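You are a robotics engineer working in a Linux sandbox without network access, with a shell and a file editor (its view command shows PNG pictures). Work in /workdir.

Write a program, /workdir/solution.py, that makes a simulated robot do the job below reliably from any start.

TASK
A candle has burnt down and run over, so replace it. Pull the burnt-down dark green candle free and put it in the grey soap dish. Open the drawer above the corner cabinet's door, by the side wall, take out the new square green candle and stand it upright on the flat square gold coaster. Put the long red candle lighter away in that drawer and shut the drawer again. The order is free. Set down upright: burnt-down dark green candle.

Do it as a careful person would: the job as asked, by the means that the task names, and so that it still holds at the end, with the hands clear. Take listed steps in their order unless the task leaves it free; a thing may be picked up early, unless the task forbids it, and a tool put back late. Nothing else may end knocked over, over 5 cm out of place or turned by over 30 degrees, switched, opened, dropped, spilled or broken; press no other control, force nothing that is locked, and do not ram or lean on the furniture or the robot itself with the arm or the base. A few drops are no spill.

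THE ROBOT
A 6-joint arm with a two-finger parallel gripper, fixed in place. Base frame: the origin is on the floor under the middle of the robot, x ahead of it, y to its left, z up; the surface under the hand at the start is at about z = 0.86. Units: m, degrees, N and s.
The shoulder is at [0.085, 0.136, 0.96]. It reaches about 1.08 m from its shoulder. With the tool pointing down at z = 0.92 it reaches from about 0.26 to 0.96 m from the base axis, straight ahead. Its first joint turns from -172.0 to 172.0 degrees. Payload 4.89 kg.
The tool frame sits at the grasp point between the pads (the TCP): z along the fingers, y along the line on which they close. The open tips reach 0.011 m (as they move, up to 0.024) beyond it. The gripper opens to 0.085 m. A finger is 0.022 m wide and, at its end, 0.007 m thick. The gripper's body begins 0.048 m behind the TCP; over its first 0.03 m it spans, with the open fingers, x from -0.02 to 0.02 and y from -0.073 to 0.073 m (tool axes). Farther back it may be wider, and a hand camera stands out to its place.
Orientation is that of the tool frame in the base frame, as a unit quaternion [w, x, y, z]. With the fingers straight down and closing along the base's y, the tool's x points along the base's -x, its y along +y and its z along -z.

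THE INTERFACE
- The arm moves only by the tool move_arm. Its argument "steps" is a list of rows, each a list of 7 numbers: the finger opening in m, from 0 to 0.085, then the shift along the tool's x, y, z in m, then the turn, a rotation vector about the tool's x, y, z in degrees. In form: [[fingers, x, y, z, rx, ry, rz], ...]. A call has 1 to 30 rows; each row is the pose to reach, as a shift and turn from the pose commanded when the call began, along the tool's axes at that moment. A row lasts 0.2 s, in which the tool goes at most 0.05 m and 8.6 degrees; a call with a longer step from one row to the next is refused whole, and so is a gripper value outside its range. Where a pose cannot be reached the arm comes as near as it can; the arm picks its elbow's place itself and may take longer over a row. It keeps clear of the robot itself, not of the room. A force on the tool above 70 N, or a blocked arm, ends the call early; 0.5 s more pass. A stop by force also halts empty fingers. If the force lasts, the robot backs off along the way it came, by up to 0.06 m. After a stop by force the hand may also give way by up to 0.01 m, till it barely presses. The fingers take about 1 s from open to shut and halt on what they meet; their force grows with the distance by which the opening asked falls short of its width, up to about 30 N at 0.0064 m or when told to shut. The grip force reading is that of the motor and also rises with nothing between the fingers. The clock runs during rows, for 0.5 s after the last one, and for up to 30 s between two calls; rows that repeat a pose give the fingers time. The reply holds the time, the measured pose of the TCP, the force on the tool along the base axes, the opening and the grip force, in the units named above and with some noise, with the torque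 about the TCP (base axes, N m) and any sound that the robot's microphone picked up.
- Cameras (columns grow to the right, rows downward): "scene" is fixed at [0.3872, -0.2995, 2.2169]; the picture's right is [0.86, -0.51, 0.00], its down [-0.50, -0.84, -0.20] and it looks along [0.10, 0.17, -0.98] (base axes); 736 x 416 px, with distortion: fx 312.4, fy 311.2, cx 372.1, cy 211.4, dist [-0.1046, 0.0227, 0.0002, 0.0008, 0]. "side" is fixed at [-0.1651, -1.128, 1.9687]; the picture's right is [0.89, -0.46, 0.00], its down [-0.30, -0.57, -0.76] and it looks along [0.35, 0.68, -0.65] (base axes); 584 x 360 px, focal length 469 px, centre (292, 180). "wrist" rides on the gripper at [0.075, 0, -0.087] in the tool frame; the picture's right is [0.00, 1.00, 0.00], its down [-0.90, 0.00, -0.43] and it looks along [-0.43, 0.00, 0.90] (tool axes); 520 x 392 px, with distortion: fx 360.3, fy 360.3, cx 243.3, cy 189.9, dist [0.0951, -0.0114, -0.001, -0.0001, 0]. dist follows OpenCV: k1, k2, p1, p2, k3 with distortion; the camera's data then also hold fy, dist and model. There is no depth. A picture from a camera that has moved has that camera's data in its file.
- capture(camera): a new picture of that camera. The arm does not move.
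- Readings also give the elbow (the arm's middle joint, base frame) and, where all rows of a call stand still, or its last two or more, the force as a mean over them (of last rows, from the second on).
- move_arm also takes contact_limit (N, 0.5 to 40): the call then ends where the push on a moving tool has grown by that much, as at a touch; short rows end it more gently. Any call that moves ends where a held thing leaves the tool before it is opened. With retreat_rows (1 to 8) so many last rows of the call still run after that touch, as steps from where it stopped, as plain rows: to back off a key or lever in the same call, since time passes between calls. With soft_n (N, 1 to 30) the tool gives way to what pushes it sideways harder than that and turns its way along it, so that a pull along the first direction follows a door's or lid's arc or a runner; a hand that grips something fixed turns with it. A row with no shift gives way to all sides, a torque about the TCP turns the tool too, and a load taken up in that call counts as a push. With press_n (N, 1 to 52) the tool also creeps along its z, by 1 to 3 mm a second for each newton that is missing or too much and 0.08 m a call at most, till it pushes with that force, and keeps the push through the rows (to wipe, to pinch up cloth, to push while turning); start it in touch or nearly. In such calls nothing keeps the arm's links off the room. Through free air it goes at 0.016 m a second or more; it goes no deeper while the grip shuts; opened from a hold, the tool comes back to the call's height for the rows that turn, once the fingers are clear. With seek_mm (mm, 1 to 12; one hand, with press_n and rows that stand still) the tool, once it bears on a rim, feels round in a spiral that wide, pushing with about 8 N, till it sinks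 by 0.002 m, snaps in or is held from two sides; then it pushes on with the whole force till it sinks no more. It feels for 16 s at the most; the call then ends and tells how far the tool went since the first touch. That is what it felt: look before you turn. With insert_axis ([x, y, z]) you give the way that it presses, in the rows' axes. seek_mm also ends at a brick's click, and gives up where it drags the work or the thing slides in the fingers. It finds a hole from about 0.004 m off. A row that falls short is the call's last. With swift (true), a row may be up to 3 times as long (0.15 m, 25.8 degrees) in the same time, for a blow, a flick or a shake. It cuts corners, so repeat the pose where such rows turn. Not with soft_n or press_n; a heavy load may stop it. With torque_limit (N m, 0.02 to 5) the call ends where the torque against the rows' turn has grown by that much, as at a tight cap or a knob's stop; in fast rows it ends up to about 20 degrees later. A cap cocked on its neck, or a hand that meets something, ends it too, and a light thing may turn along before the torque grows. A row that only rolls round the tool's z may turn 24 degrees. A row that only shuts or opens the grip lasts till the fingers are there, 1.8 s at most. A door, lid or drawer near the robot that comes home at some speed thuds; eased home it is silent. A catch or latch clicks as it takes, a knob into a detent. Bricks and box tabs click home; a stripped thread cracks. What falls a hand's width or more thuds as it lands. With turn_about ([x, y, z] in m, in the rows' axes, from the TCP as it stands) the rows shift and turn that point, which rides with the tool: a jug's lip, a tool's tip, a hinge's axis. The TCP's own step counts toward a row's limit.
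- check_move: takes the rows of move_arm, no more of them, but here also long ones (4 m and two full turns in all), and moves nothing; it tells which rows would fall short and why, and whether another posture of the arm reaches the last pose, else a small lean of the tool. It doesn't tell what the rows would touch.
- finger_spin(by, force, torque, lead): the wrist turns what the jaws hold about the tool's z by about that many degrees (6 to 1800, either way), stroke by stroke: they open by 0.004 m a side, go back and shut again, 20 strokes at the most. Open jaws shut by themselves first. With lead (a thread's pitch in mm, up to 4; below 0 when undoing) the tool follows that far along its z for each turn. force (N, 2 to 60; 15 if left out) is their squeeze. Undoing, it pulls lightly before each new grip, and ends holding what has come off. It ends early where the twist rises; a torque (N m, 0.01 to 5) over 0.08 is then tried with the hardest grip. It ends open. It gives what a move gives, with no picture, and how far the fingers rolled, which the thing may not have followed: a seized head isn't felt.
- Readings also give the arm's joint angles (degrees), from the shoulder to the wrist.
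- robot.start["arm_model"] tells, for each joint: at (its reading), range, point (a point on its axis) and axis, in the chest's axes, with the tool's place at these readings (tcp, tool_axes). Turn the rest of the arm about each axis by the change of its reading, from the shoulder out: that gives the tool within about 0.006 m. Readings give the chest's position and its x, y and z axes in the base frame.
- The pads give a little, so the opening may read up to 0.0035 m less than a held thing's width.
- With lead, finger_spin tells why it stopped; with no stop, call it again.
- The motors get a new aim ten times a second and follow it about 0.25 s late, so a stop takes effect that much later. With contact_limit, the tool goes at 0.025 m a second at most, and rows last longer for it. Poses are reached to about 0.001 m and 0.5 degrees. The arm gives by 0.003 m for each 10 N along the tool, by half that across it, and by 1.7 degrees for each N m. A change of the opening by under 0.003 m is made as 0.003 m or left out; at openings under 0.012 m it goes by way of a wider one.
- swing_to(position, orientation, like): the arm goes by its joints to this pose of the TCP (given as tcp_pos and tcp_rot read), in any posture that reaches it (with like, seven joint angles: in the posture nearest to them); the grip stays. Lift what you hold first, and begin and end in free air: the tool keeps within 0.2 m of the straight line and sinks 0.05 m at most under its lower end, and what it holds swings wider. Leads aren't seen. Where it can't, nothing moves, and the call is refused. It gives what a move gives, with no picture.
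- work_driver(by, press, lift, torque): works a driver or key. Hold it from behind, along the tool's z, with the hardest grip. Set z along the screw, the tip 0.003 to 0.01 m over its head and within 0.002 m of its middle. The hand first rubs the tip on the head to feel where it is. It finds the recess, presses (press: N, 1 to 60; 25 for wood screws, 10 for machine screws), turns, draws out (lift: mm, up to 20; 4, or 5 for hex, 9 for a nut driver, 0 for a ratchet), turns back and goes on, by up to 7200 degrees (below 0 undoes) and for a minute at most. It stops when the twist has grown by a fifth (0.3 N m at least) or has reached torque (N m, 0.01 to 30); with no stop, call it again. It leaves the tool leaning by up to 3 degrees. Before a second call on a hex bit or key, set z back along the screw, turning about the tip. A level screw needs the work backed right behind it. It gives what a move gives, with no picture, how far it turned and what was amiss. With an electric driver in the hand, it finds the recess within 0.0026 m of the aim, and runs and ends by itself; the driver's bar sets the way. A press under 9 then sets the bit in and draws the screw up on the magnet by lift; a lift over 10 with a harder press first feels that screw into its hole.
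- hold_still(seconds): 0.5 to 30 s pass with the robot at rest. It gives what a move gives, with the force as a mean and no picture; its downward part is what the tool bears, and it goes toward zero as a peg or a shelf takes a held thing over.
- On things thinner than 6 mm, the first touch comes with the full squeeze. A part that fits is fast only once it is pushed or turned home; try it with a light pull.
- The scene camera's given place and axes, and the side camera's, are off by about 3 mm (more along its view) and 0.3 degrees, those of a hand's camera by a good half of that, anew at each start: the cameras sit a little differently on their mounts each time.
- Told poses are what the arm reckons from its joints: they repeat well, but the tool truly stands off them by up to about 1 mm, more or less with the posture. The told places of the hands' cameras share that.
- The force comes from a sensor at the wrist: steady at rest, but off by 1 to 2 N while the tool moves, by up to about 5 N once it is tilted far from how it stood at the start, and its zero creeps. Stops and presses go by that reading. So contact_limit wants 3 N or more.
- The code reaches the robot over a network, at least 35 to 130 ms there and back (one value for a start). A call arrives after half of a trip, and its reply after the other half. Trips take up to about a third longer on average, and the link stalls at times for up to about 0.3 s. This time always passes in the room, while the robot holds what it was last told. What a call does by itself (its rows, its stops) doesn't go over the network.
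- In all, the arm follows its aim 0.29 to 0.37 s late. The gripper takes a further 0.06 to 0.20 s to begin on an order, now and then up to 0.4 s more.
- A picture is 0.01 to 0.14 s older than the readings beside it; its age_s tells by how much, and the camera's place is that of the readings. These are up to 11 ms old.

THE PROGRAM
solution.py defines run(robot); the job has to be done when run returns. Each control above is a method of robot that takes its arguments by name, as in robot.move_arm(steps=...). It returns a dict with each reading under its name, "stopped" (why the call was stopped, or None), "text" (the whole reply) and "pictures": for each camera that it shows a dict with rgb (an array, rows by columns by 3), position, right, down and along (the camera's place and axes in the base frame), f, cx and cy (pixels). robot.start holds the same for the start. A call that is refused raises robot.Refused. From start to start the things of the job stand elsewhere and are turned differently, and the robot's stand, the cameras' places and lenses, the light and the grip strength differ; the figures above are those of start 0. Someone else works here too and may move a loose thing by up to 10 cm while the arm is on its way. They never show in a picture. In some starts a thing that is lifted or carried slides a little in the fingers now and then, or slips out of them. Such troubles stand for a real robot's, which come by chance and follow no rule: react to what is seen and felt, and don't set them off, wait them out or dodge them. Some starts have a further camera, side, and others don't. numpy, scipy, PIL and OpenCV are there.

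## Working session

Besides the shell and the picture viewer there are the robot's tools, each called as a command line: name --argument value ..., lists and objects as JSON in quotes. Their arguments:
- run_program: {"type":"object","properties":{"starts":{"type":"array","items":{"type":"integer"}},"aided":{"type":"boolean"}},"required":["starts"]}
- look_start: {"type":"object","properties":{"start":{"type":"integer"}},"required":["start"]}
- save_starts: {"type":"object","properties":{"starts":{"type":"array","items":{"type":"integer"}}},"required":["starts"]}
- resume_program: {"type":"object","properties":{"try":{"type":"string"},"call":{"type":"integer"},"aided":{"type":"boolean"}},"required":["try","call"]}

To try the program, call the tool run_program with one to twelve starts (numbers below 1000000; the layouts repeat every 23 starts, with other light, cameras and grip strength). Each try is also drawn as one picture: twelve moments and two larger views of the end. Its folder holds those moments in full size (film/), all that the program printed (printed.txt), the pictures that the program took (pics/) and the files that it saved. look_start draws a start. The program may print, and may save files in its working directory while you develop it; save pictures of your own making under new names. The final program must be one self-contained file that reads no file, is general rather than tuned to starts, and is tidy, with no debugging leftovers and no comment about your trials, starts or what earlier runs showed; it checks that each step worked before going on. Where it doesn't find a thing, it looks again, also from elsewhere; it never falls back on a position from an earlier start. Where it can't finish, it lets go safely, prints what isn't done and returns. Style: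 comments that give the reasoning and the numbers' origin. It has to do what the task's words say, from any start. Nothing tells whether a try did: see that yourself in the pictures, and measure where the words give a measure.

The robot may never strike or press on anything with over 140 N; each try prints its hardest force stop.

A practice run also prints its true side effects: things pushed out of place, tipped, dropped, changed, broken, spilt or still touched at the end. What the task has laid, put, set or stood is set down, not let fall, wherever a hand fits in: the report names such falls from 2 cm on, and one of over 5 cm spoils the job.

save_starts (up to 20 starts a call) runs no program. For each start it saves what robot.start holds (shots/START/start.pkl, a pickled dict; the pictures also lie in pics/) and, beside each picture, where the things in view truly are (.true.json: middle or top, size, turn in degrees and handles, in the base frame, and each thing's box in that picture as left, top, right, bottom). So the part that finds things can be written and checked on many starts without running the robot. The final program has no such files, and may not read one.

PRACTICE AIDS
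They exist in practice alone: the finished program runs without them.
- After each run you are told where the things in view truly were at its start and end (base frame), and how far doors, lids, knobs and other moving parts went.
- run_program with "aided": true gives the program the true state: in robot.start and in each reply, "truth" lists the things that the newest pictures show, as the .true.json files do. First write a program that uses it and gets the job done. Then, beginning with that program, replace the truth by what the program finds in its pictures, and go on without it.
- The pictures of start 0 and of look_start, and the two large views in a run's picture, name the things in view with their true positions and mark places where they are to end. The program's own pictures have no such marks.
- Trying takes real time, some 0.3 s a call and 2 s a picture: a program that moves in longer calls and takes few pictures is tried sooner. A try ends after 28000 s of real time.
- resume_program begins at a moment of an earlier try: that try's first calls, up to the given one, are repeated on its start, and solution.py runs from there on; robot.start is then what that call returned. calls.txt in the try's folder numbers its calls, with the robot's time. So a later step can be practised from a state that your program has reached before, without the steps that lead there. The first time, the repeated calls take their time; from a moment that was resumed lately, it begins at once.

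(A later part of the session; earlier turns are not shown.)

```bash
cd /workdir && cat src/z_dev.py res.py mock2.py ev.py; ls runs | tail -5; ls runs/035 runs/035/* | head -50
```

```text
import pickle as _pk, sys as _sys
np.set_printoptions(precision=4,suppress=True,linewidth=200)
_n=[0]; _job=[None]
def NOTE(*a):
    with open('log.txt','a') as f: print(*a,file=f)
def _where():
    f=_sys._getframe(2); L=[]
    while f:
        if isinstance(f.f_locals.get('self'),Job) and f.f_code.co_name not in ('attempt','go') or f.f_code.co_name=='run': L.append(f.f_code.co_name)
        f=f.f_back
    return [l for l in L if l!='run'] or ['run']
_note=Hand.note
def _lognote(s,r):
    _note(s,r); s.time=r['time']; room=_job[0] and _job[0].room
    NOTE(' ',_where()[0],'t',r['time'],'uvz' if room else 'p',np.array(room.local(s.p)) if room else s.p,'q',s.q.round(),'F',r['wrist_force'],'w',r['gripper_width'],'g',r['gripper_force'],*[l for l in r['text'].split('\n') if l.split(':')[0] not in ('time','tcp_pos','tcp_rot','wrist_force','moment','gripper_width','gripper_force','joint angles','elbow','chest position','chest axes',"joints allow a turn about the tool's z of",'mean force')][:3] if r['time'] else '')
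Hand.note=_lognote
class _Spy:
    def __init__(s,robot): s.r=robot; s.start=robot.start; s.Refused=robot.Refused; s.move_arm=robot.move_arm
    def capture(s,camera):
        reply=s.r.capture(camera=camera); h=_job[0].hand; room=_job[0].room; _n[0]+=1; w=_where(); tag=w[-1]+'-'+w[0]
        NOTE('look',_n[0],camera,tag)
        _pk.dump(dict(pic=reply['pictures'][camera],truth=reply.get('truth'),tag=tag,camera=camera,p=h.p,R=h.R,width=h.width,time=h.time,body=h.load and h.load.body,room=room and (room.inward,room.origin,room.pulled)),open(f'cap{_n[0]:03d}_{camera}_{tag}.pkl','wb'))
        return reply
def _spy(cls,name):
    f=getattr(cls,name)
    def g(s,*a,**k):
        r=f(s,*a,**k); room=_job[0].room
        NOTE('   ',name,s.name,np.array(room.local(r.foot)),round(r.yaw-room.inward,1),round(r.score,2)); return r
    setattr(cls,name,g)
_spy(Thing,'search'); _spy(Streaks,'search'); _spy(Thing,'refine')
_init=Job.__init__
def _jinit(s,robot): _job[0]=None; _init(s,_Spy(robot)); _job[0]=s
Job.__init__=_jinit
_print=print
def print(*a,**k):
    if 'file' in k: return _print(*a,**k)
    NOTE('PRINT',*a); _print(_job[0].hand.time,*a)
# short report of runs: setbacks and contact heights
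import sys,glob,re
for d in sorted(glob.glob(f'/workdir/runs/{sys.argv[1]}_*'),key=lambda d:int(d.split('start')[1])):
    L=open(d+'/log.txt').read().split('\n'); out=[]
    for k,l in enumerate(L):
        if l.startswith('  lower') and 'stopped' in l: out.append('z'+re.search(r'uvz \[(.*?)\]',l).group(1).split()[2])
        if 'heard' in l: out.append(l.split()[0]+':'+l.split('heard: ')[1][:12])
        if 'out of reach' in l: out.append('REACH '+l.split()[0])
        if 'close_on' in l: out.append('w'+l.split(' w ')[1][:13].replace(' g ','/'))
    print(d.split('/')[-1],'pull',sum('pull_stub t' in l for l in L),*out)
# kinematic stand-in with ideal sight: checks reach and clearances of whole runs
import sys,pickle,os,traceback
exec(open('/workdir/ut.py').read()); cv2.setNumThreads(1)
G={}; exec(open('/workdir/final.py').read(),G); globals().update({k:v for k,v in G.items() if k not in ('__builtins__','run')})
CYL={'spray':(-0.69,0.54,0.06,1.13),'jar':(-0.48,0.457,0.04,0.93),'mouth':(-0.285,0.477,0.022,0.98),'soap':(-0.233,0.46,0.035,1.015),'oil':(-0.165,0.452,0.032,0.982),'sdish':(-0.16,0.317,0.043,0.89),'tube':(-0.227,0.585,0.035,1.01),'brush':(-0.256,0.636,0.04,1.06),'dryer':(0.1,0.37,0.07,0.935)}
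class Sim:
    class Refused(Exception): pass
    def __init__(s,i,rng):
        s.start=pickle.load(open(f'/workdir/shots/{i}/start.pkl','rb')); s.r=dict(s.start); s.arm=Arm(s.start)
        o,u,v=frame(i); s.room=R=Room(azimuth(v),o); T=things(i); s.held=None; s.worst={}; s.log=[]
        d,l=T['soap dish'],T['candle lighter']
        def jig(): return heading(rng.uniform(0,360))*rng.uniform(0,0.1)*JIG
        def keep(p): u,v,z=R.local(p); return R.at(u,np.clip(v,0.06,0.26),TOP)
        s.cu,s.cv=rng.uniform(0.03,0.175),rng.uniform(0.125,0.22)
        s.T={DISH:[keep(d['centre']+jig()),d['yaw']],LIGHTER:[keep(np.array(l['centre'])-0.053*heading(l['yaw'])+jig()),l['yaw']],STUB:[R.at(-0.083,0.567,TOP),R.inward-126],COASTER:[R.at(-0.084,0.568,TOP),R.inward-36],CANDLE:[R.at(s.cu,s.cv-0.4,FLOOR),rng.uniform(0,90)]}
        w,x,y,z=s.start['tcp_rot']; s.p=np.array(s.start['tcp_pos']); s.R=Rotation.from_quat([x,y,z,w]).as_matrix(); s.w=0.085; s.q=s.arm.joints(s.p,s.R)
    def check(s):
        B=hand_balls(s.p,s.R,s.w); q=s.q; a=s.arm; out,side=heading(q[0]),heading(q[0]+90)
        e=a.foot+a.upper*(np.sin(np.radians(q[1]))*out+np.cos(np.radians(q[1]))*UP); w1=e+a.fore*(np.sin(np.radians(q[1]+q[2]))*out+np.cos(np.radians(q[1]+q[2]))*UP); w3=s.p-a.hand*s.R[:,2]
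        links=[(*x,0.045) for A,C in ((e,w1),(w1,w1+a.offset*side),(w1+a.offset*side,w3),(w3,w3-0.05*s.R[:,2])) for x in np.linspace(A,C,8)]
        parts={'hand':B,'arm':np.array(links)}
        if s.job.hand.load: parts['load']=np.column_stack([s.p+s.job.hand.load.body@s.R.T,0*s.job.hand.load.body[:,0]])
        f=sys._getframe(); step='?'
        while f:
            if f.f_code.co_name in ('survey','move_drawer','stow_lighter','discard_stub','stand_candle','park'): step=f.f_code.co_name
            f=f.f_back
        for n,B in parts.items():
            u,v,z=s.room.local(B[:,:3]); G_={}
            for c,(cu,cv,r,top) in CYL.items():
                dr=np.hypot(u-cu,v-cv)-r; dz=z-top; G_[c]=(np.hypot(np.maximum(dr,0),np.maximum(dz,0))+np.minimum(np.maximum(dr,dz),0)-B[:,3]).min()
            G_['wall']=(WALL-u-B[:,3]).min(); G_['back']=(BACK+0.02-v-B[:,3]).min()
            s.room.pulled=-s.room.local(s.p)[1] if s.held=='bar' else s.job.room.pulled if s.job.room else 0
            if n=='arm' or (step!='move_drawer' and z.min()<TOP-0.004): G_['furn']=s.room.clearance(B)
            for c,g in G_.items():
                if g<s.worst.get((n,c),(1,))[0]: s.worst[n,c]=(round(g,3),step,np.round(s.room.local(s.p),3).tolist())
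    def move_arm(s,steps,**k):
        p0,R0=s.p,s.R; assert len(steps)<=30; stop=None; job=s.job
        for r in steps:
            p=p0+R0@r[1:4]; R=R0@Rotation.from_rotvec(r[4:],degrees=True).as_matrix()
            assert np.linalg.norm(p-s.p)<0.05 and np.degrees(Rotation.from_matrix(s.R.T@R).magnitude())<8.6,(p,s.p)
            q=s.arm.solve(p,R,2)
            if q is None: s.log.append(f'UNREACH {np.round(s.room.local(p),3)} {s.arm.joints(p,R) is not None and s.arm.joints(p,R).round()}'); q=s.q
            if np.abs(q-s.q).max()>40: s.log.append(f'JUMP {s.q.round()} {q.round()}')
            s.p,s.R,s.q=p,R,q
            if r[0]: 
                if s.held in s.T: s.T[s.held]=[at_height(s.p+s.R@s.off,TOP if s.room.on_counter(s.p) else FLOOR),azimuth(s.R@s.dir)]
                s.w,s.held=r[0],None
            elif s.held is None:
                s.held=min((LIGHTER,STUB,CANDLE),key=lambda t:np.linalg.norm(s.T[t][0]-s.p))
                if np.linalg.norm(s.T[s.held][0]-s.p)>0.07: s.held='bar'; s.w=0.011
                else: s.w={LIGHTER:0.028}.get(s.held,0.061); s.off=s.R.T@(s.T[s.held][0]-s.p); s.dir=s.R.T@heading(s.T[s.held][1]); s.log.append(f'{s.held.name[:4]} lean {np.degrees(np.arccos(-s.R[2,2])):.0f}') if s.held is not LIGHTER else 0
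            s.check()
            if 'contact_limit' in k and s.held:
                if s.held=='bar': stop='touch' if s.room.local(s.p)[1]>0 else None
                elif (s.p+s.R@s.off)[2]<({STUB:IN_DISH,CANDLE:ON_COASTER}.get(s.held,FLOOR)): stop='touch'
                if stop: break
        x,y,z,w=Rotation.from_matrix(s.R).as_quat(); q=s.q
        s.r.update(tcp_pos=list(s.p),tcp_rot=[w,x,y,z],gripper_width=s.w,stopped=stop,time=s.r['time']+0.2*len(steps)+0.5); s.r['joint angles']=[q[0],q[1],0,*q[2:]]
        return dict(s.r)
    def capture(s,camera): return dict(pictures={camera:s.start['pictures']['wrist']})
class Dummy:
    def __init__(s,*a): s.clear=np.ones((9,9),np.float32)
    def hide(s,p): pass
def search(t,pic,around,reach,ground=None,part=0):
    f,y=S.T[t]; ok=np.linalg.norm((f-around)[:2])<reach+0.002 and abs(f[2]-around[2])<0.05
    return Sighting(at_height(f,around[2]),y%t.period,1.0*ok)
Thing.search=Streaks.search=search; Thing.refine=lambda t,p,r:r
G.update(Picture=Dummy,find_counter=lambda p:Room(S.room.inward,S.room.at(S.room.local(np.zeros(3))[0],0,0)),find_wall=lambda p,r:r.local(S.room.at(WALL,0,0))[0],refit_edge=lambda p,r:Room(r.inward,r.origin),find_handle=lambda p,r:0.0,dark_lumps=lambda p,r:[S.T[STUB][0]],free_strip=lambda p,r:-0.095)
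i0=Job.__init__
def init(j,r): i0(j,r); S.job=j
Job.__init__=init; G['print']=lambda *a:S.log.append(' '.join(map(str,a)))
JIG=float(sys.argv[2]); W={}
for i in eval(sys.argv[1]):
    S=Sim(i,np.random.default_rng(i+int(JIG*1000)))
    try: G['run'](S)
    except Exception: S.log.append(traceback.format_exc()[-500:])
    print(i,round(S.r['time']),round(S.cu,3),round(S.cv,3),S.log[:7],{k:v for k,v in S.worst.items() if v[0]<0.008})
    for k,v in S.worst.items():
        if v[0]<W.get(k,(0.04,))[0]: W[k]=(*v,i)
for k,v in W.items(): print(k,v)
exec(open("ut.py").read()); cv2.setNumThreads(1)
import runpy,time,sys
src=open('src/a_geom.py').read()+"\ndef tip(g): return float(np.interp(g,[0,0.03,0.045,0.06,0.075,0.085],[0.024,0.024,0.0225,0.0195,0.015,0.011]))\n"+open('src/c_see.py').read()+open('src/d_room.py').read()
G={}; exec(src,G); globals().update({k:v for k,v in G.items() if k not in ('Arm','tool','unit','__builtins__')})
def P(c):
    if c['camera']!='wrist': return Picture(c['pic'])
    end, half = tip(c['width']) + 0.001, c['width'] / 2
    finger = np.array([(x, half + y, z) for x in (-0.014, 0.014) for y, z in ((-0.001, end), (0.009, end), (-0.001, -0.03), (0.045, -0.025))])
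    shapes = [finger, finger * (1, -1, 1)] + ([c['body']] if c.get('body') is not None else [])
    return Picture(c['pic'], [c['p'] + s @ c['R'].T for s in shapes])
def err(s,t,thing,off=0,z=None):
    d=(s.foot-np.array(t['centre'])-off*heading(t['yaw'])); return np.array([d@heading(t['yaw'])*1e3,d@heading(t['yaw']+90)*1e3,wrap(s.yaw-t['yaw'],thing.period),s.score])
def rep(n,X,ids=None):
    X=np.array(X); print(f'{n:22} n={len(X)} mean',X.mean(0).round(2),'sd',X.std(0).round(2),'maxabs',abs(X[:,:3]).max(0).round(1),'minscore',X[:,3].min().round(2), '' if ids is None else [ids[k] for k in abs(X[:,:3]).argmax(0)])
035_start19
035_start4
035_start5
035_start6
035_start8ls: cannot access 'runs/035': No such file or directory
ls: cannot access 'runs/035/*': No such file or directory
```

```bash
cd /workdir && cp -r src old/src_035 && python3 res.py 035; for d in runs/035_*; do echo $d; cat $d/printed.txt; done; cat runs/035_start8/log.txt | cut -c1-220 | sed -n 60,175p
```

```text
035_start0 pull 6 w0.0279/29.9 z0.7466 w0.0627/29.1 z0.8966 w0.0624/27.3 z0.9014 move_drawer:click stoppe
035_start1 pull 8 w0.0279/38.2 z0.7471 w0.0626/36.9 z0.8958 w0.0639/35.1 z0.9022 move_drawer:click stoppe
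035_start4 pull 22 w0.0281/24.0 z0.7468 w0.0636/23.5 w0.0633/23.3 z0.8977 w0.067/20.5 w0.067/20.7 w0.0585/23.0 z0.9025 move_drawer:click stoppe
035_start5 pull 7 w0.028/25.7 z0.7477 w0.0615/25.8 z0.895 w0.0628/23.5 z0.9024 move_drawer:click stoppe
035_start6 pull 5 w0.0281/31.6 z0.746 w0.0609/31.1 z0.9005 w0.0592/31.2 z0.9168 move_drawer:click stoppe
035_start8 pull 14 w0.0281/28.6 z0.7549 w0.0636/27.9 w0.0612/28.3 REACH view REACH view z0.896 w0.0668/25.6 z0.9999 lower:thud stopped w0.058/28.1 z0.9026 move_drawer:click stoppe
035_start10 pull 23 w0.028/23.1 z0.7472 w0.0627/21.8 w0.0624/22.1 z0.8978 w0.0616/21.8 z0.9015 move_drawer:click stoppe
035_start11 pull 7 w0.0279/32.1 z0.747 w0.0633/31.3 z0.8963 w0.0624/29.2 z0.9016 move_drawer:click stoppe
035_start13 pull 8 w0.0282/28.9 z0.7466 w0.0634/28.6 z0.8984 w0.0666/25.6 z0.9022 move_drawer:click stoppe
035_start19 pull 9 w0.0281/39.6 z0.747 w0.0619/39.5 z0.8965 w0.0587/39.0 z0.9023 move_drawer:click stoppe
runs/035_start0
48.2 Setback: the fingers met something over the lighter
runs/035_start1
runs/035_start10
runs/035_start11
runs/035_start13
runs/035_start19
runs/035_start4
190.4 Setback: the fingers shut to 0.067 m, not on the new candle
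214.3 Setback: the fingers shut to 0.067 m, not on the new candle
runs/035_start5
47.8 Setback: the lighter is not between the fingers
runs/035_start6
runs/035_start8
50.3 Setback: the lighter is not between the fingers
135.8 Setback: it slipped out of the fingers
196.4 Setback: the soap dish is no longer where it was
201.4 Setback: a move was refused: row 1 steps farther than a row can; nothing moved
205.4 Setback: a move was refused: row 1 steps farther than a row can; nothing moved
275.8 Setback: it slipped out of the fingers
  lower t 81.4 uvz [-0.0001 -0.0932  0.7549] q [-32.  32. 113. 145.  90.  13.] F [-0.3, 0.2, -0.7] w 0.0281 g 28.6 stopped in row 16: the force on the tool changed by as much as was asked; the commanded pose now lies on 
  leave t 83.0 uvz [-0.0001 -0.0932  0.7549] q [-32.  32. 113. 145.  90.  13.] F [-0.4, 0.6, -0.7] w 0.0379 g 0.0
  leave t 84.9 uvz [-0.0007 -0.0932  0.935 ] q [-32.  15. 104. 119.  90.  13.] F [-1.8, -0.4, -1.2] w 0.0379 g 0.1
look 13 wrist stow_lighter-leave
    search lighter [ 0.    -0.093  0.86 ] -44.7 0.0
    search lighter [-0.0042 -0.0972  0.719 ] 87.3 0.79
    refine lighter [-0.0013 -0.0963  0.719 ] 89.6 0.79
  park t 88.7 uvz [-0.0495 -0.1595  1.0999] q [-39.  -2.  98.  96.  90. -33.] F [-1.5, 0.0, -0.6] w 0.0379 g 0.0
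look 14 scene discard_stub-hints
    search soap dish [-0.556   0.0752  0.86  ] 57.3 0.76
  view t 94.7 uvz [-0.553   0.04    1.0709] q [ 31. -16. 114.  98.  90. -20.] F [-1.4, -0.4, -0.6] w 0.0852 g 0.1
look 15 wrist discard_stub-view
    search soap dish [-0.5475  0.071   0.86  ] 57.3 0.83
    refine soap dish [-0.5456  0.0697  0.86  ] 54.7 0.83
  park t 100.1 uvz [-0.0497 -0.1594  1.0978] q [-39.  -2.  98.  96.  90. -34.] F [-0.5, 1.0, -1.1] w 0.0852 g 0.1
look 16 scene discard_stub-hints
  view t 109.5 uvz [-0.114   0.5164  1.0694] q [ 11.  57.  24. 106.  87. 172.] F [-1.4, 0.2, -0.6] w 0.0852 g 0.1
look 17 wrist discard_stub-view
    search burnt-down candle [-0.0871  0.5684  0.86  ] 237.3 0.94
    refine burnt-down candle [-0.0864  0.5695  0.86  ] 234.0 0.94
  go_near t 113.0 uvz [-0.0941  0.5584  1.0158] q [ 12.  69.  11. 108.  86. 174.] F [-1.9, 0.0, -1.0] w 0.08 g 0.0
look 18 wrist discard_stub-look_again
    search burnt-down candle [-0.0878  0.5681  0.86  ] 231.3 0.98
    refine burnt-down candle [-0.0866  0.5689  0.86  ] 232.7 0.98
  go_near t 115.6 uvz [-0.0946  0.5587  0.9555] q [ 12.  74.   8. 105.  87. 173.] F [-1.6, 0.4, 0.1] w 0.08 g 0.0
look 19 wrist discard_stub-look_again
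    search burnt-down candle [-0.0866  0.5689  0.86  ] 231.3 0.96
    refine burnt-down candle [-0.0864  0.5688  0.86  ] 234.7 0.96
  reach_for t 118.8 uvz [-0.0944  0.5575  0.9123] q [ 12.  75.  11. 108.  87. 173.] F [-2.1, 0.5, -0.5] w 0.08 g 0.1
  reach_for t 120.6 uvz [-0.0944  0.5575  0.8858] q [ 12.  74.  16. 112.  87. 172.] F [-1.8, 0.1, -0.2] w 0.08 g 0.1
look 20 wrist discard_stub-reach_for
    search burnt-down candle [-0.0879  0.5673  0.86  ] 231.3 0.97
  close_on t 122.6 uvz [-0.0915  0.5559  0.8883] q [ 12.  74.  16. 112.  87. 173.] F [-5.3, -7.3, 3.1] w 0.0636 g 27.9
  pull_stub t 123.6 uvz [-0.0915  0.5559  0.8883] q [ 12.  74.  16. 112.  88. 173.] F [-4.0, -7.1, 0.7] w 0.0636 g 28.7
  pull_stub t 124.5 uvz [-0.0915  0.5559  0.8884] q [ 12.  74.  16. 112.  88. 173.] F [-3.1, -6.7, -1.8] w 0.0636 g 28.3
  pull_stub t 125.5 uvz [-0.0915  0.5559  0.8885] q [ 12.  74.  15. 111.  88. 173.] F [-3.1, -6.7, -4.9] w 0.0631 g 28.4
  pull_stub t 126.5 uvz [-0.0916  0.5559  0.8885] q [ 12.  74.  15. 111.  88. 173.] F [-2.9, -6.4, -7.8] w 0.0631 g 27.4
  pull_stub t 127.4 uvz [-0.0916  0.5559  0.8886] q [ 12.  75.  15. 111.  88. 173.] F [-3.3, -6.4, -11.2] w 0.0631 g 27.8
  pull_stub t 128.4 uvz [-0.0917  0.5559  0.8887] q [ 12.  75.  14. 111.  88. 173.] F [-2.8, -6.0, -13.9] w 0.0631 g 27.5
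  pull_stub t 129.4 uvz [-0.0918  0.5557  0.8893] q [ 12.  75.  14. 110.  88. 173.] F [-1.0, -5.7, -15.3] w 0.0631 g 27.0
  pull_stub t 130.3 uvz [-0.092   0.5559  0.8903] q [ 12.  75.  14. 110.  88. 174.] F [-1.0, -5.3, -16.7] w 0.0628 g 26.6
  pull_stub t 131.3 uvz [-0.0921  0.5557  0.8915] q [ 12.  75.  13. 109.  88. 174.] F [-1.0, -5.0, -18.0] w 0.0624 g 26.1
  pull_stub t 132.3 uvz [-0.0922  0.5559  0.8923] q [ 12.  75.  13. 109.  88. 174.] F [-0.8, -5.1, -19.3] w 0.0624 g 25.6
  pull_stub t 133.2 uvz [-0.0959  0.558   0.9113] q [ 12.  74.  12. 109.  87. 173.] F [-2.2, 0.7, 0.8] w 0.0619 g 24.8
  go_near t 135.8 uvz [-0.0943  0.5474  1.0661] q [ 11.  62.  18. 112.  85. 173.] F [-2.3, 0.3, -0.7] w 0.0016 g 1.4 stopped in row 5: the held thing left the tool; the commanded pose is now the measured one
PRINT Setback: it slipped out of the fingers
  back_off t 137.4 uvz [-0.094   0.5474  1.0659] q [ 11.  62.  18. 112.  85. 173.] F [-2.6, -0.4, -0.6] w 0.012 g 0.1
  view t 144.9 uvz [-0.4166  0.11    1.07  ] q [ 15. -10. 112. 110.  86.  24.] F [-1.7, 0.6, -1.2] w 0.0852 g 0.2
  view t 147.7 uvz [-0.543   0.0371  1.0703] q [ 30. -17. 115.  98.  90. -20.] F [-1.4, -0.4, -0.6] w 0.0852 g 0.1
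look 21 wrist discard_stub-view
    search soap dish [-0.5456  0.0697  0.86  ] 57.3 0.84
    refine soap dish [-0.5456  0.0697  0.86  ] 54.8 0.84
  view t 155.1 uvz [-0.2127  0.2432  1.0697] q [  4.  12.  94. 124.  82. 119.] F [-1.5, 0.9, -0.7] w 0.0852 g 0.0
  view t 159.1 uvz [-0.1182  0.4939  1.0702] q [ 11.  51.  36. 112.  86. 172.] F [-1.5, 0.7, -1.1] w 0.0852 g 0.1
look 22 wrist discard_stub-view
    search burnt-down candle [-0.1029  0.5615  0.86  ] 213.3 0.93
    refine burnt-down candle [-0.1019  0.5604  0.86  ] 212.3 0.93
  go_near t 168.3 uvz [-0.116   0.3001  1.0699] q [  3.  24.  82. 132.  89.   0.] F [-1.4, -0.2, -1.5] w 0.0804 g 0.0
  go_near t 175.1 uvz [-0.1153  0.5347  1.0694] q [  15.   59.   25.  114.  100. -153.] F [-1.3, 0.8, -1.2] w 0.0804 g 0.0
  go_near t 176.2 uvz [-0.1134  0.5528  1.0167] q [  16.   67.   14.  109.  101. -153.] F [-1.5, 0.7, -1.1] w 0.0804 g 0.0
look 23 wrist discard_stub-look_again
    search burnt-down candle [-0.1019  0.5604  0.86  ] 213.3 0.97
    refine burnt-down candle [-0.1011  0.5603  0.86  ] 212.1 0.97
  go_near t 178.7 uvz [-0.1129  0.5531  0.9555] q [  16.   72.   12.  107.  101. -153.] F [-1.3, 1.2, -0.1] w 0.0804 g 0.0
look 24 wrist discard_stub-look_again
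    search burnt-down candle [-0.1011  0.5603  0.86  ] 213.3 0.99
    refine burnt-down candle [-0.1013  0.5606  0.86  ] 212.9 0.99
  reach_for t 182.0 uvz [-0.1137  0.5531  0.912 ] q [  16.   73.   15.  109.  101. -154.] F [-1.7, 1.2, -0.8] w 0.0804 g 0.0
  reach_for t 183.8 uvz [-0.1135  0.5526  0.8859] q [  16.   74.   18.  112.  102. -154.] F [-0.9, 0.7, -1.3] w 0.0804 g 0.1
look 25 wrist discard_stub-reach_for
    search burnt-down candle [-0.1028  0.5591  0.86  ] 213.3 0.97
  close_on t 186.3 uvz [-0.1134  0.5524  0.8863] q [  16.   74.   18.  112.  102. -154.] F [-0.9, 0.8, -1.3] w 0.0612 g 28.3
  pull_stub t 187.2 uvz [-0.1136  0.5526  0.8877] q [  16.   74.   18.  112.  102. -154.] F [-0.5, 0.5, -1.7] w 0.0612 g 28.8
  pull_stub t 188.2 uvz [-0.1135  0.5523  0.8899] q [  16.   74.   17.  112.  102. -154.] F [-1.0, 1.0, -2.4] w 0.0612 g 27.8
  pull_stub t 189.2 uvz [-0.1134  0.5526  0.8915] q [  16.   74.   17.  112.  102. -154.] F [-1.2, 0.6, -1.7] w 0.0612 g 28.2
  go_near t 196.4 uvz [-0.6096 -0.0224  1.0437] q [  54.  -13.  116.   91.  111. -138.] F [-0.2, 0.3, -1.6] w 0.0612 g 28.6
look 26 wrist discard_stub-look_again
    search soap dish [-0.5562  0.0548  0.86  ] 27.3 0.3
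PRINT Setback: the soap dish is no longer where it was
  view t 201.4 uvz [-0.5849 -0.031   0.9973] q [ 44. -17. 125. 101. 103. -83.] F [-1.3, 1.4, -1.5] w 0.0612 g 28.4 out of reach, approached as far as the arm can: row 12 (row 12: the arm would meet the robot's body; shor
PRINT Setback: a move was refused: row 1 steps farther than a row can; nothing moved
  view t 205.4 uvz [-0.574  -0.0349  0.9989] q [ 40. -19. 126. 100. 100. -50.] F [-0.7, 1.0, -2.1] w 0.0612 g 28.2 out of reach, approached as far as the arm can: row 7 (row 7: the arm would meet the robot's body; short 
PRINT Setback: a move was refused: row 1 steps farther than a row can; nothing moved
  view t 213.3 uvz [-0.5328 -0.0303  1.0007] q [ 17. -35. 137. 109.  81.  85.] F [-1.9, 1.1, -2.0] w 0.0612 g 27.6
  view t 216.1 uvz [-0.5179 -0.0295  1.0692] q [  8. -44. 133. 102.  74. 130.] F [-1.8, 0.6, -1.8] w 0.0612 g 28.0
look 27 wrist discard_stub-view
    search soap dish [-0.5499  0.0739  0.86  ] 51.3 0.91
    refine soap dish [-0.5496  0.071   0.86  ] 56.3 0.91
  go_near t 223.1 uvz [-0.4878  0.1641  1.0429] q [25. 14. 86. 76. 84. 12.] F [-0.1, 0.0, -1.7] w 0.0612 g 28.4
look 28 wrist discard_stub-look_again
    search soap dish [-0.5474  0.0689  0.86  ] 51.3 0.79
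    refine soap dish [-0.548   0.0716  0.86  ] 55.2 0.79
  discard_stub t 226.1 uvz [-0.5397  0.0838  0.9288] q [ 27.   8. 111.  96.  83.  16.] F [0.1, 0.8, -0.8] w 0.0612 g 28.0
look 29 wrist discard_stub-discard_stub
    search soap dish [-0.5458  0.0695  0.86  ] 51.3 0.86
  lower t 227.6 uvz [-0.5402  0.0838  0.9272] q [ 27.   8. 111.  96.  83.  16.] F [-0.3, 1.0, -0.8] w 0.0612 g 28.0
  lower t 233.2 uvz [-0.5401  0.0842  0.896 ] q [ 27.  11. 114. 102.  83.  15.] F [-0.2, 0.7, -0.2] w 0.0612 g 28.3 stopped in row 25: the force on the tool changed by as much as was asked; the commanded pose now lies on
look 30 wrist discard_stub-discard_stub
    search soap dish [-0.5458  0.0695  0.86  ] 51.3 0.84
  leave t 235.1 uvz [-0.5402  0.0841  0.8958] q [ 27.  11. 114. 102.  83.  15.] F [-0.4, 1.0, 0.5] w 0.0712 g 0.2
  leave t 236.7 uvz [-0.5401  0.0839  0.9959] q [ 27.   4. 105.  86.  83.  15.] F [-0.4, 0.2, -0.7] w 0.0712 g 0.2
look 31 wrist discard_stub-leave
    search burnt-down candle [-0.5479  0.0688  0.869 ] 57.3 0.96
    refine burnt-down candle [-0.5478  0.0679  0.869 ] 53.7 0.96
    search soap dish [-0.548   0.0716  0.86  ] 51.3 0.89
  view t 244.0 uvz [-0.1268  0.2898  1.0685] q [  1.  22.  82. 126.  82. 156.] F [-2.0, 1.1, -0.9] w 0.0852 g 0.0
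  view t 246.2 uvz [-0.112   0.515   1.0701] q [ 11.  57.  25. 106.  86. 172.] F [-1.7, 0.5, -0.6] w 0.0852 g 0.2
look 32 wrist stand_candle-view
    search coaster [-0.0864  0.5688  0.86  ] -32.7 0.88
    refine coaster [-0.0876  0.5687  0.86  ] -36.2 0.88
  go_near t 248.7 uvz [-0.0901  0.563   0.9805] q [ 12.  70.  15. 112.  87. 174.] F [-2.3, 0.2, -1.0] w 0.0852 g 0.1
look 33 wrist stand_candle-look_again
    search coaster [-0.0876  0.5687  0.86  ] -32.7 0.87
    refine coaster [-0.0873  0.5684  0.86  ] -36.1 0.87
  view t 256.3 uvz [-0.0815 -0.2233  1.0722] q [-47.  -9. 108. 100.  90. -18.] F [-1.2, 0.2, -0.4] w 0.0852 g 0.0
look 34 wrist stand_candle-view
```

```bash
cd /workdir && cat runs/035_start8/log.txt | cut -c1-260 | sed -n 175,260p; cat runs/035_start8/calls.txt | tail -60 | cut -c1-150 | head -30
```

```text
look 34 wrist stand_candle-view
    search new candle [-0.   -0.2   0.86] -44.7 0.0
    search new candle [ 0.1337 -0.2014  0.719 ] 27.3 0.72
    refine new candle [ 0.1344 -0.2025  0.719 ] 25.3 0.72
  go_near t 262.9 uvz [ 0.1315 -0.1976  0.8881] q [ -35.   30.   96.  134.  115. -106.] F [0.0, 1.0, -1.3] w 0.08 g 0.2
look 35 wrist stand_candle-look_again
    search new candle [ 0.1344 -0.2025  0.86  ] -44.7 0.0
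    search new candle [ 0.1386 -0.1983  0.719 ] 27.3 0.87
    refine new candle [ 0.1392 -0.1988  0.719 ] 27.1 0.87
  go_near t 265.4 uvz [ 0.1367 -0.1937  0.8294] q [ -35.   36.   98.  141.  115. -108.] F [0.0, 0.7, -2.0] w 0.08 g 0.1
look 36 wrist stand_candle-look_again
    search new candle [ 0.1392 -0.1988  0.86  ] -44.7 0.0
    search new candle [ 0.1392 -0.1988  0.719 ] 27.3 0.88
    refine new candle [ 0.1392 -0.1988  0.719 ] 26.7 0.88
  reach_for t 268.5 uvz [ 0.1363 -0.1933  0.7844] q [ -35.   40.   99.  147.  115. -108.] F [-0.3, 0.8, -0.4] w 0.08 g 0.2
  reach_for t 270.6 uvz [ 0.1363 -0.1934  0.7587] q [ -34.   43.   99.  149.  115. -107.] F [0.1, 0.2, -1.0] w 0.08 g 0.0
look 37 wrist stand_candle-reach_for
    search new candle [ 0.1392 -0.1988  0.719 ] 27.3 0.92
  close_on t 272.4 uvz [ 0.1365 -0.1939  0.7588] q [ -35.   43.   99.  149.  115. -107.] F [0.1, 0.5, -0.8] w 0.0668 g 25.6
  lower t 275.8 uvz [ 0.0505 -0.1935  0.9999] q [ -33.   13.  102.  122.  116. -106.] F [0.1, 0.9, -0.6] w 0.01 g 1.1 heard: thud stopped in row 9: the held thing left the tool; the commanded pose is now the measured one
PRINT Setback: it slipped out of the fingers
  back_off t 277.4 uvz [ 0.0505 -0.1937  0.9999] q [ -33.   13.  102.  122.  116. -106.] F [0.3, 1.0, -0.9] w 0.0199 g 0.0
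  view t 282.8 uvz [-0.0312 -0.2158  1.0697] q [-46.  -1. 102. 101.  90. -16.] F [-1.2, 0.3, -0.5] w 0.0852 g 0.1
look 38 wrist stand_candle-view
    search new candle [ 0.0505 -0.1935  0.86  ] -44.7 0.0
    search new candle [ 0.1438 -0.1803  0.719 ] 21.3 0.71
    refine new candle [ 0.1477 -0.1804  0.719 ] 22.8 0.71
  go_near t 290.4 uvz [-0.0014 -0.1844  1.0702] q [-47.  -7. 117. 132.  80. 149.] F [-0.9, 1.4, -1.4] w 0.08 g 0.1
  go_near t 292.9 uvz [ 0.1425 -0.1831  0.8893] q [-46.  25. 110. 159.  80. 158.] F [-1.0, 1.5, -0.8] w 0.08 g 0.1
look 39 wrist stand_candle-look_again
    search new candle [ 0.1477 -0.1804  0.86  ] -44.7 0.0
    search new candle [ 0.1497 -0.174   0.719 ] 27.3 0.88
    refine new candle [ 0.1496 -0.1747  0.719 ] 24.2 0.88
  go_near t 295.2 uvz [ 0.1435 -0.1775  0.8284] q [-46.  32. 111. 167.  79. 157.] F [-1.3, 0.5, -0.9] w 0.08 g 0.1
look 40 wrist stand_candle-look_again
    search new candle [ 0.1496 -0.1747  0.86  ] -44.7 0.0
    search new candle [ 0.1496 -0.1747  0.719 ] 27.3 0.88
    refine new candle [ 0.1496 -0.175   0.719 ] 24.2 0.88
  reach_for t 298.4 uvz [ 0.1447 -0.1774  0.784 ] q [-46.  38. 111. 172.  79. 157.] F [-1.2, 0.5, -0.9] w 0.08 g 0.1
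  reach_for t 300.2 uvz [ 0.1445 -0.1773  0.7592] q [-46.  41. 111. 176.  79. 157.] F [-0.8, 0.6, -0.6] w 0.08 g 0.1
look 41 wrist stand_candle-reach_for
    search new candle [ 0.1475 -0.1771  0.719 ] 27.3 0.92
  close_on t 302.2 uvz [ 0.1444 -0.1773  0.7594] q [-46.  41. 111. 176.  79. 157.] F [-1.0, 0.7, -1.1] w 0.058 g 28.1
  lower t 309.9 uvz [-0.0897  0.5646  0.9946] q [ 12.  69.  14. 112.  86. 173.] F [-2.1, 0.3, -2.7] w 0.058 g 27.5
  lower t 311.1 uvz [-0.0895  0.5639  0.9372] q [ 12.  72.  15. 113.  87. 174.] F [-1.0, 0.3, -3.4] w 0.058 g 27.9
  lower t 317.0 uvz [-0.0895  0.5641  0.9026] q [ 12.  72.  20. 118.  87. 174.] F [-1.7, 1.2, -2.1] w 0.0576 g 27.4 stopped in row 26: the force on the tool changed by as much as was asked; the commanded pose now lies on the row's line, as far along as the too
  leave t 318.4 uvz [-0.0893  0.5641  0.9026] q [ 12.  72.  20. 118.  87. 174.] F [-1.5, 1.2, -1.3] w 0.0676 g 0.0
  leave t 319.9 uvz [-0.0897  0.5637  0.9826] q [ 12.  70.  13. 111.  87. 174.] F [-2.2, 0.5, -1.2] w 0.0676 g 0.0
look 42 wrist stand_candle-leave
    search new candle [-0.0873  0.5726  0.862 ] -26.7 0.9
    refine new candle [-0.0871  0.5724  0.862 ] -27.0 0.9
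  move_drawer t 328.1 uvz [-0.0313 -0.4667  1.0692] q [-78.  -7. 111. 112.  84. -28.] F [-0.2, 0.3, -1.2] w 0.0449 g 0.2
  move_drawer t 329.4 uvz [-0.0298 -0.4978  0.9997] q [-81.  -2. 116. 122.  84. -36.] F [-0.9, 0.6, 0.0] w 0.0449 g 0.0
  move_drawer t 332.1 uvz [-0.0167 -0.4705  0.807 ] q [-95.  31. 111. 102.  49. -60.] F [-2.8, 0.8, -0.6] w 0.0449 g 0.1
  move_drawer t 333.3 uvz [-0.0066 -0.4267  0.7761] q [-91.  34. 115. 110.  46. -57.] F [-2.9, 0.5, -0.8] w 0.0444 g 0.0
  move_drawer t 335.5 uvz [ 0.0001 -0.3976  0.7559] q [-88.  36. 117. 117.  44. -53.] F [-3.2, 0.0, -0.5] w 0.0444 g 0.0
  move_drawer t 337.3 uvz [ 0.0002 -0.3977  0.7561] q [-88.  36. 117. 117.  45. -52.] F [-2.9, 0.8, 2.3] w 0.0112 g 28.9
  move_drawer t 342.1 uvz [-0.0022 -0.0162  0.7559] q [-45.  47. 125. 190.  37.  16.] F [-5.1, -1.6, 0.3] w 0.0112 g 29.0
  move_drawer t 345.7 uvz [-0.0022  0.0006  0.7558] q [-43.  48. 124. 192.  37.  19.] F [-6.9, 1.5, -1.0] w 0.0112 g 28.8 heard: click stopped in row 15: the force on the tool changed by as much as was asked; the commanded pose now lies on the row's line, as f
  move_drawer t 347.5 uvz [-0.0013  0.001   0.7559] q [-43.  48. 123. 192.  37.  18.] F [-3.3, 0.5, -0.6] w 0.0449 g 0.1
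  move_drawer t 348.9 uvz [-0.0147 -0.0637  0.8005] q [-51.  36. 131. 176.  35.   4.] F [-2.3, 0.9, -0.8] w 0.0449 g 0.1
  park t 353.5 uvz [-0.0487 -0.1602  1.1002] q [-39.  -2.  98.  96.  90. -33.] F [-0.6, 0.5, -0.5] w 0.0449 g 0.1
91 201.4 s move_arm
92 205.4 s move_arm
93 213.3 s move_arm
94 216.1 s move_arm
95 216.2 s capture
96 223.1 s move_arm
97 223.2 s capture
98 226.1 s move_arm
99 226.2 s capture
100 227.6 s move_arm
101 233.2 s move_arm
102 233.3 s capture
103 235.1 s move_arm
104 236.7 s move_arm
105 236.8 s capture
106 244.0 s move_arm
107 246.2 s move_arm
108 246.3 s capture
109 248.7 s move_arm
110 248.8 s capture
111 256.3 s move_arm
112 256.4 s capture
113 262.9 s move_arm
114 263.1 s capture
115 265.4 s move_arm
116 265.5 s capture
117 268.5 s move_arm
118 270.6 s move_arm
119 270.7 s capture
120 272.4 s move_arm
```

```bash
cd /workdir && cat runs/035_start4/log.txt | cut -c1-200 | grep -n "stand_candle\|close_on\|PRINT\|new candle\|reach_for" | tail -60; grep -l "slipped" runs/*/printed.txt | wc -l; ls runs | wc -l; grep "slipped" runs/*/printed.txt
```

```text
104:look 20 wrist discard_stub-reach_for
106:  close_on t 130.9 uvz [-0.0908  0.5597  0.8884] q [ 12.  76.  13. 110.  87. 172.] F [-0.8, -0.5, 3.4] w 0.0633 g 23.3
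130:look 25 wrist stand_candle-view
134:look 26 wrist stand_candle-look_again
138:look 27 wrist stand_candle-view
139:    search new candle [ 0.     -0.2008  0.86  ] -45.1 0.0
140:    search new candle [ 0.087  -0.2116  0.719 ] 8.9 0.72
141:    refine new candle [ 0.0892 -0.212   0.719 ] 3.9 0.72
143:look 28 wrist stand_candle-look_again
144:    search new candle [ 0.0892 -0.212   0.86  ] -45.1 0.0
145:    search new candle [ 0.0934 -0.212   0.719 ] 2.9 0.92
146:    refine new candle [ 0.0929 -0.212   0.719 ] 4.3 0.92
148:look 29 wrist stand_candle-look_again
149:    search new candle [ 0.0929 -0.212   0.86  ] -45.1 0.0
150:    search new candle [ 0.0929 -0.212   0.719 ] 2.9 0.93
151:    refine new candle [ 0.093  -0.2116  0.719 ] 4.1 0.93
152:  reach_for t 186.4 uvz [ 0.0925 -0.2055  0.7837] q [-35.  38.  98. 134. 116. -84.] F [-1.9, -0.5, 0.7] w 0.0803 g 0.0
153:  reach_for t 188.1 uvz [ 0.0923 -0.2055  0.7589] q [-35.  41.  99. 137. 115. -84.] F [-1.5, -0.5, 1.0] w 0.0803 g 0.0
154:look 30 wrist stand_candle-reach_for
155:    search new candle [ 0.093  -0.2116  0.719 ] 2.9 0.94
156:  close_on t 190.4 uvz [ 0.0922 -0.2055  0.7589] q [-35.  41.  99. 137. 115. -83.] F [-1.4, -0.2, 0.9] w 0.067 g 20.5
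157:PRINT Setback: the fingers shut to 0.067 m, not on the new candle
161:look 31 wrist stand_candle-view
162:    search new candle [ 0.0922 -0.2055  0.86  ] -45.1 0.0
163:    search new candle [ 0.0879 -0.214   0.719 ] 8.9 0.83
164:    refine new candle [ 0.0897 -0.2126  0.719 ] 3.5 0.83
166:look 32 wrist stand_candle-look_again
167:    search new candle [ 0.0897 -0.2126  0.86  ] -45.1 0.0
168:    search new candle [ 0.0939 -0.2126  0.719 ] 2.9 0.92
169:    refine new candle [ 0.094  -0.2122  0.719 ] 3.9 0.92
171:look 33 wrist stand_candle-look_again
172:    search new candle [ 0.094  -0.2122  0.86  ] -45.1 0.0
173:    search new candle [ 0.094  -0.2122  0.719 ] 2.9 0.93
174:    refine new candle [ 0.094 -0.212  0.719] 3.9 0.93
175:  reach_for t 210.4 uvz [ 0.0931 -0.206   0.7836] q [-34.  39.  98. 134. 118. -82.] F [-1.5, -0.5, 1.0] w 0.0803 g 0.0
176:  reach_for t 212.0 uvz [ 0.0937 -0.2065  0.7589] q [-34.  42.  98. 136. 118. -82.] F [-2.2, -0.4, 1.0] w 0.0803 g 0.1
177:look 34 wrist stand_candle-reach_for
178:    search new candle [ 0.094 -0.212  0.719] 2.9 0.9
179:  close_on t 214.3 uvz [ 0.0939 -0.2065  0.7595] q [-34.  42.  98. 136. 118. -83.] F [-2.1, 0.7, 0.6] w 0.067 g 20.7
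180:PRINT Setback: the fingers shut to 0.067 m, not on the new candle
184:look 35 wrist stand_candle-view
185:    search new candle [ 0.0939 -0.2065  0.86  ] -45.1 0.0
186:    search new candle [ 0.0875 -0.2129  0.719 ] -3.1 0.84
187:    refine new candle [ 0.0909 -0.2127  0.719 ] 3.1 0.84
189:look 36 wrist stand_candle-look_again
190:    search new candle [ 0.0909 -0.2127  0.86  ] -45.1 0.0
191:    search new candle [ 0.0952 -0.2127  0.719 ] 2.9 0.92
192:    refine new candle [ 0.0953 -0.2125  0.719 ] 3.3 0.92
194:look 37 wrist stand_candle-look_again
195:    search new candle [ 0.0953 -0.2125  0.86  ] -45.1 0.0
196:    search new candle [ 0.0953 -0.2125  0.719 ] 2.9 0.93
197:    refine new candle [ 0.0955 -0.2123  0.719 ] 3.4 0.93
198:  reach_for t 233.2 uvz [ 0.0954 -0.2057  0.7839] q [-34.  39.  97. 133. 118. -82.] F [-1.5, 0.0, 1.2] w 0.0803 g 0.0
199:  reach_for t 234.9 uvz [ 0.0952 -0.2061  0.7593] q [-34.  42.  98. 136. 118. -82.] F [-1.5, -0.5, 0.9] w 0.0803 g 0.0
200:look 38 wrist stand_candle-reach_for
201:    search new candle [ 0.0955 -0.2123  0.719 ] 2.9 0.95
202:  close_on t 237.4 uvz [ 0.0952 -0.2065  0.7597] q [-34.  42.  98. 136. 118. -82.] F [-1.8, -1.0, 1.3] w 0.0585 g 23.0
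208:look 39 wrist stand_candle-leave
209:    search new candle [-0.0813  0.5713  0.862 ] -39.1 0.92
210:    refine new candle [-0.0802  0.5714  0.862 ] -41.3 0.92
3
79
runs/028_start2/printed.txt:55.5 trying again: it slipped out of the fingers
runs/032_start2/printed.txt:53.5 trying again: it slipped out of the fingers
runs/035_start8/printed.txt:135.8 Setback: it slipped out of the fingers
runs/035_start8/printed.txt:275.8 Setback: it slipped out of the fingers
```

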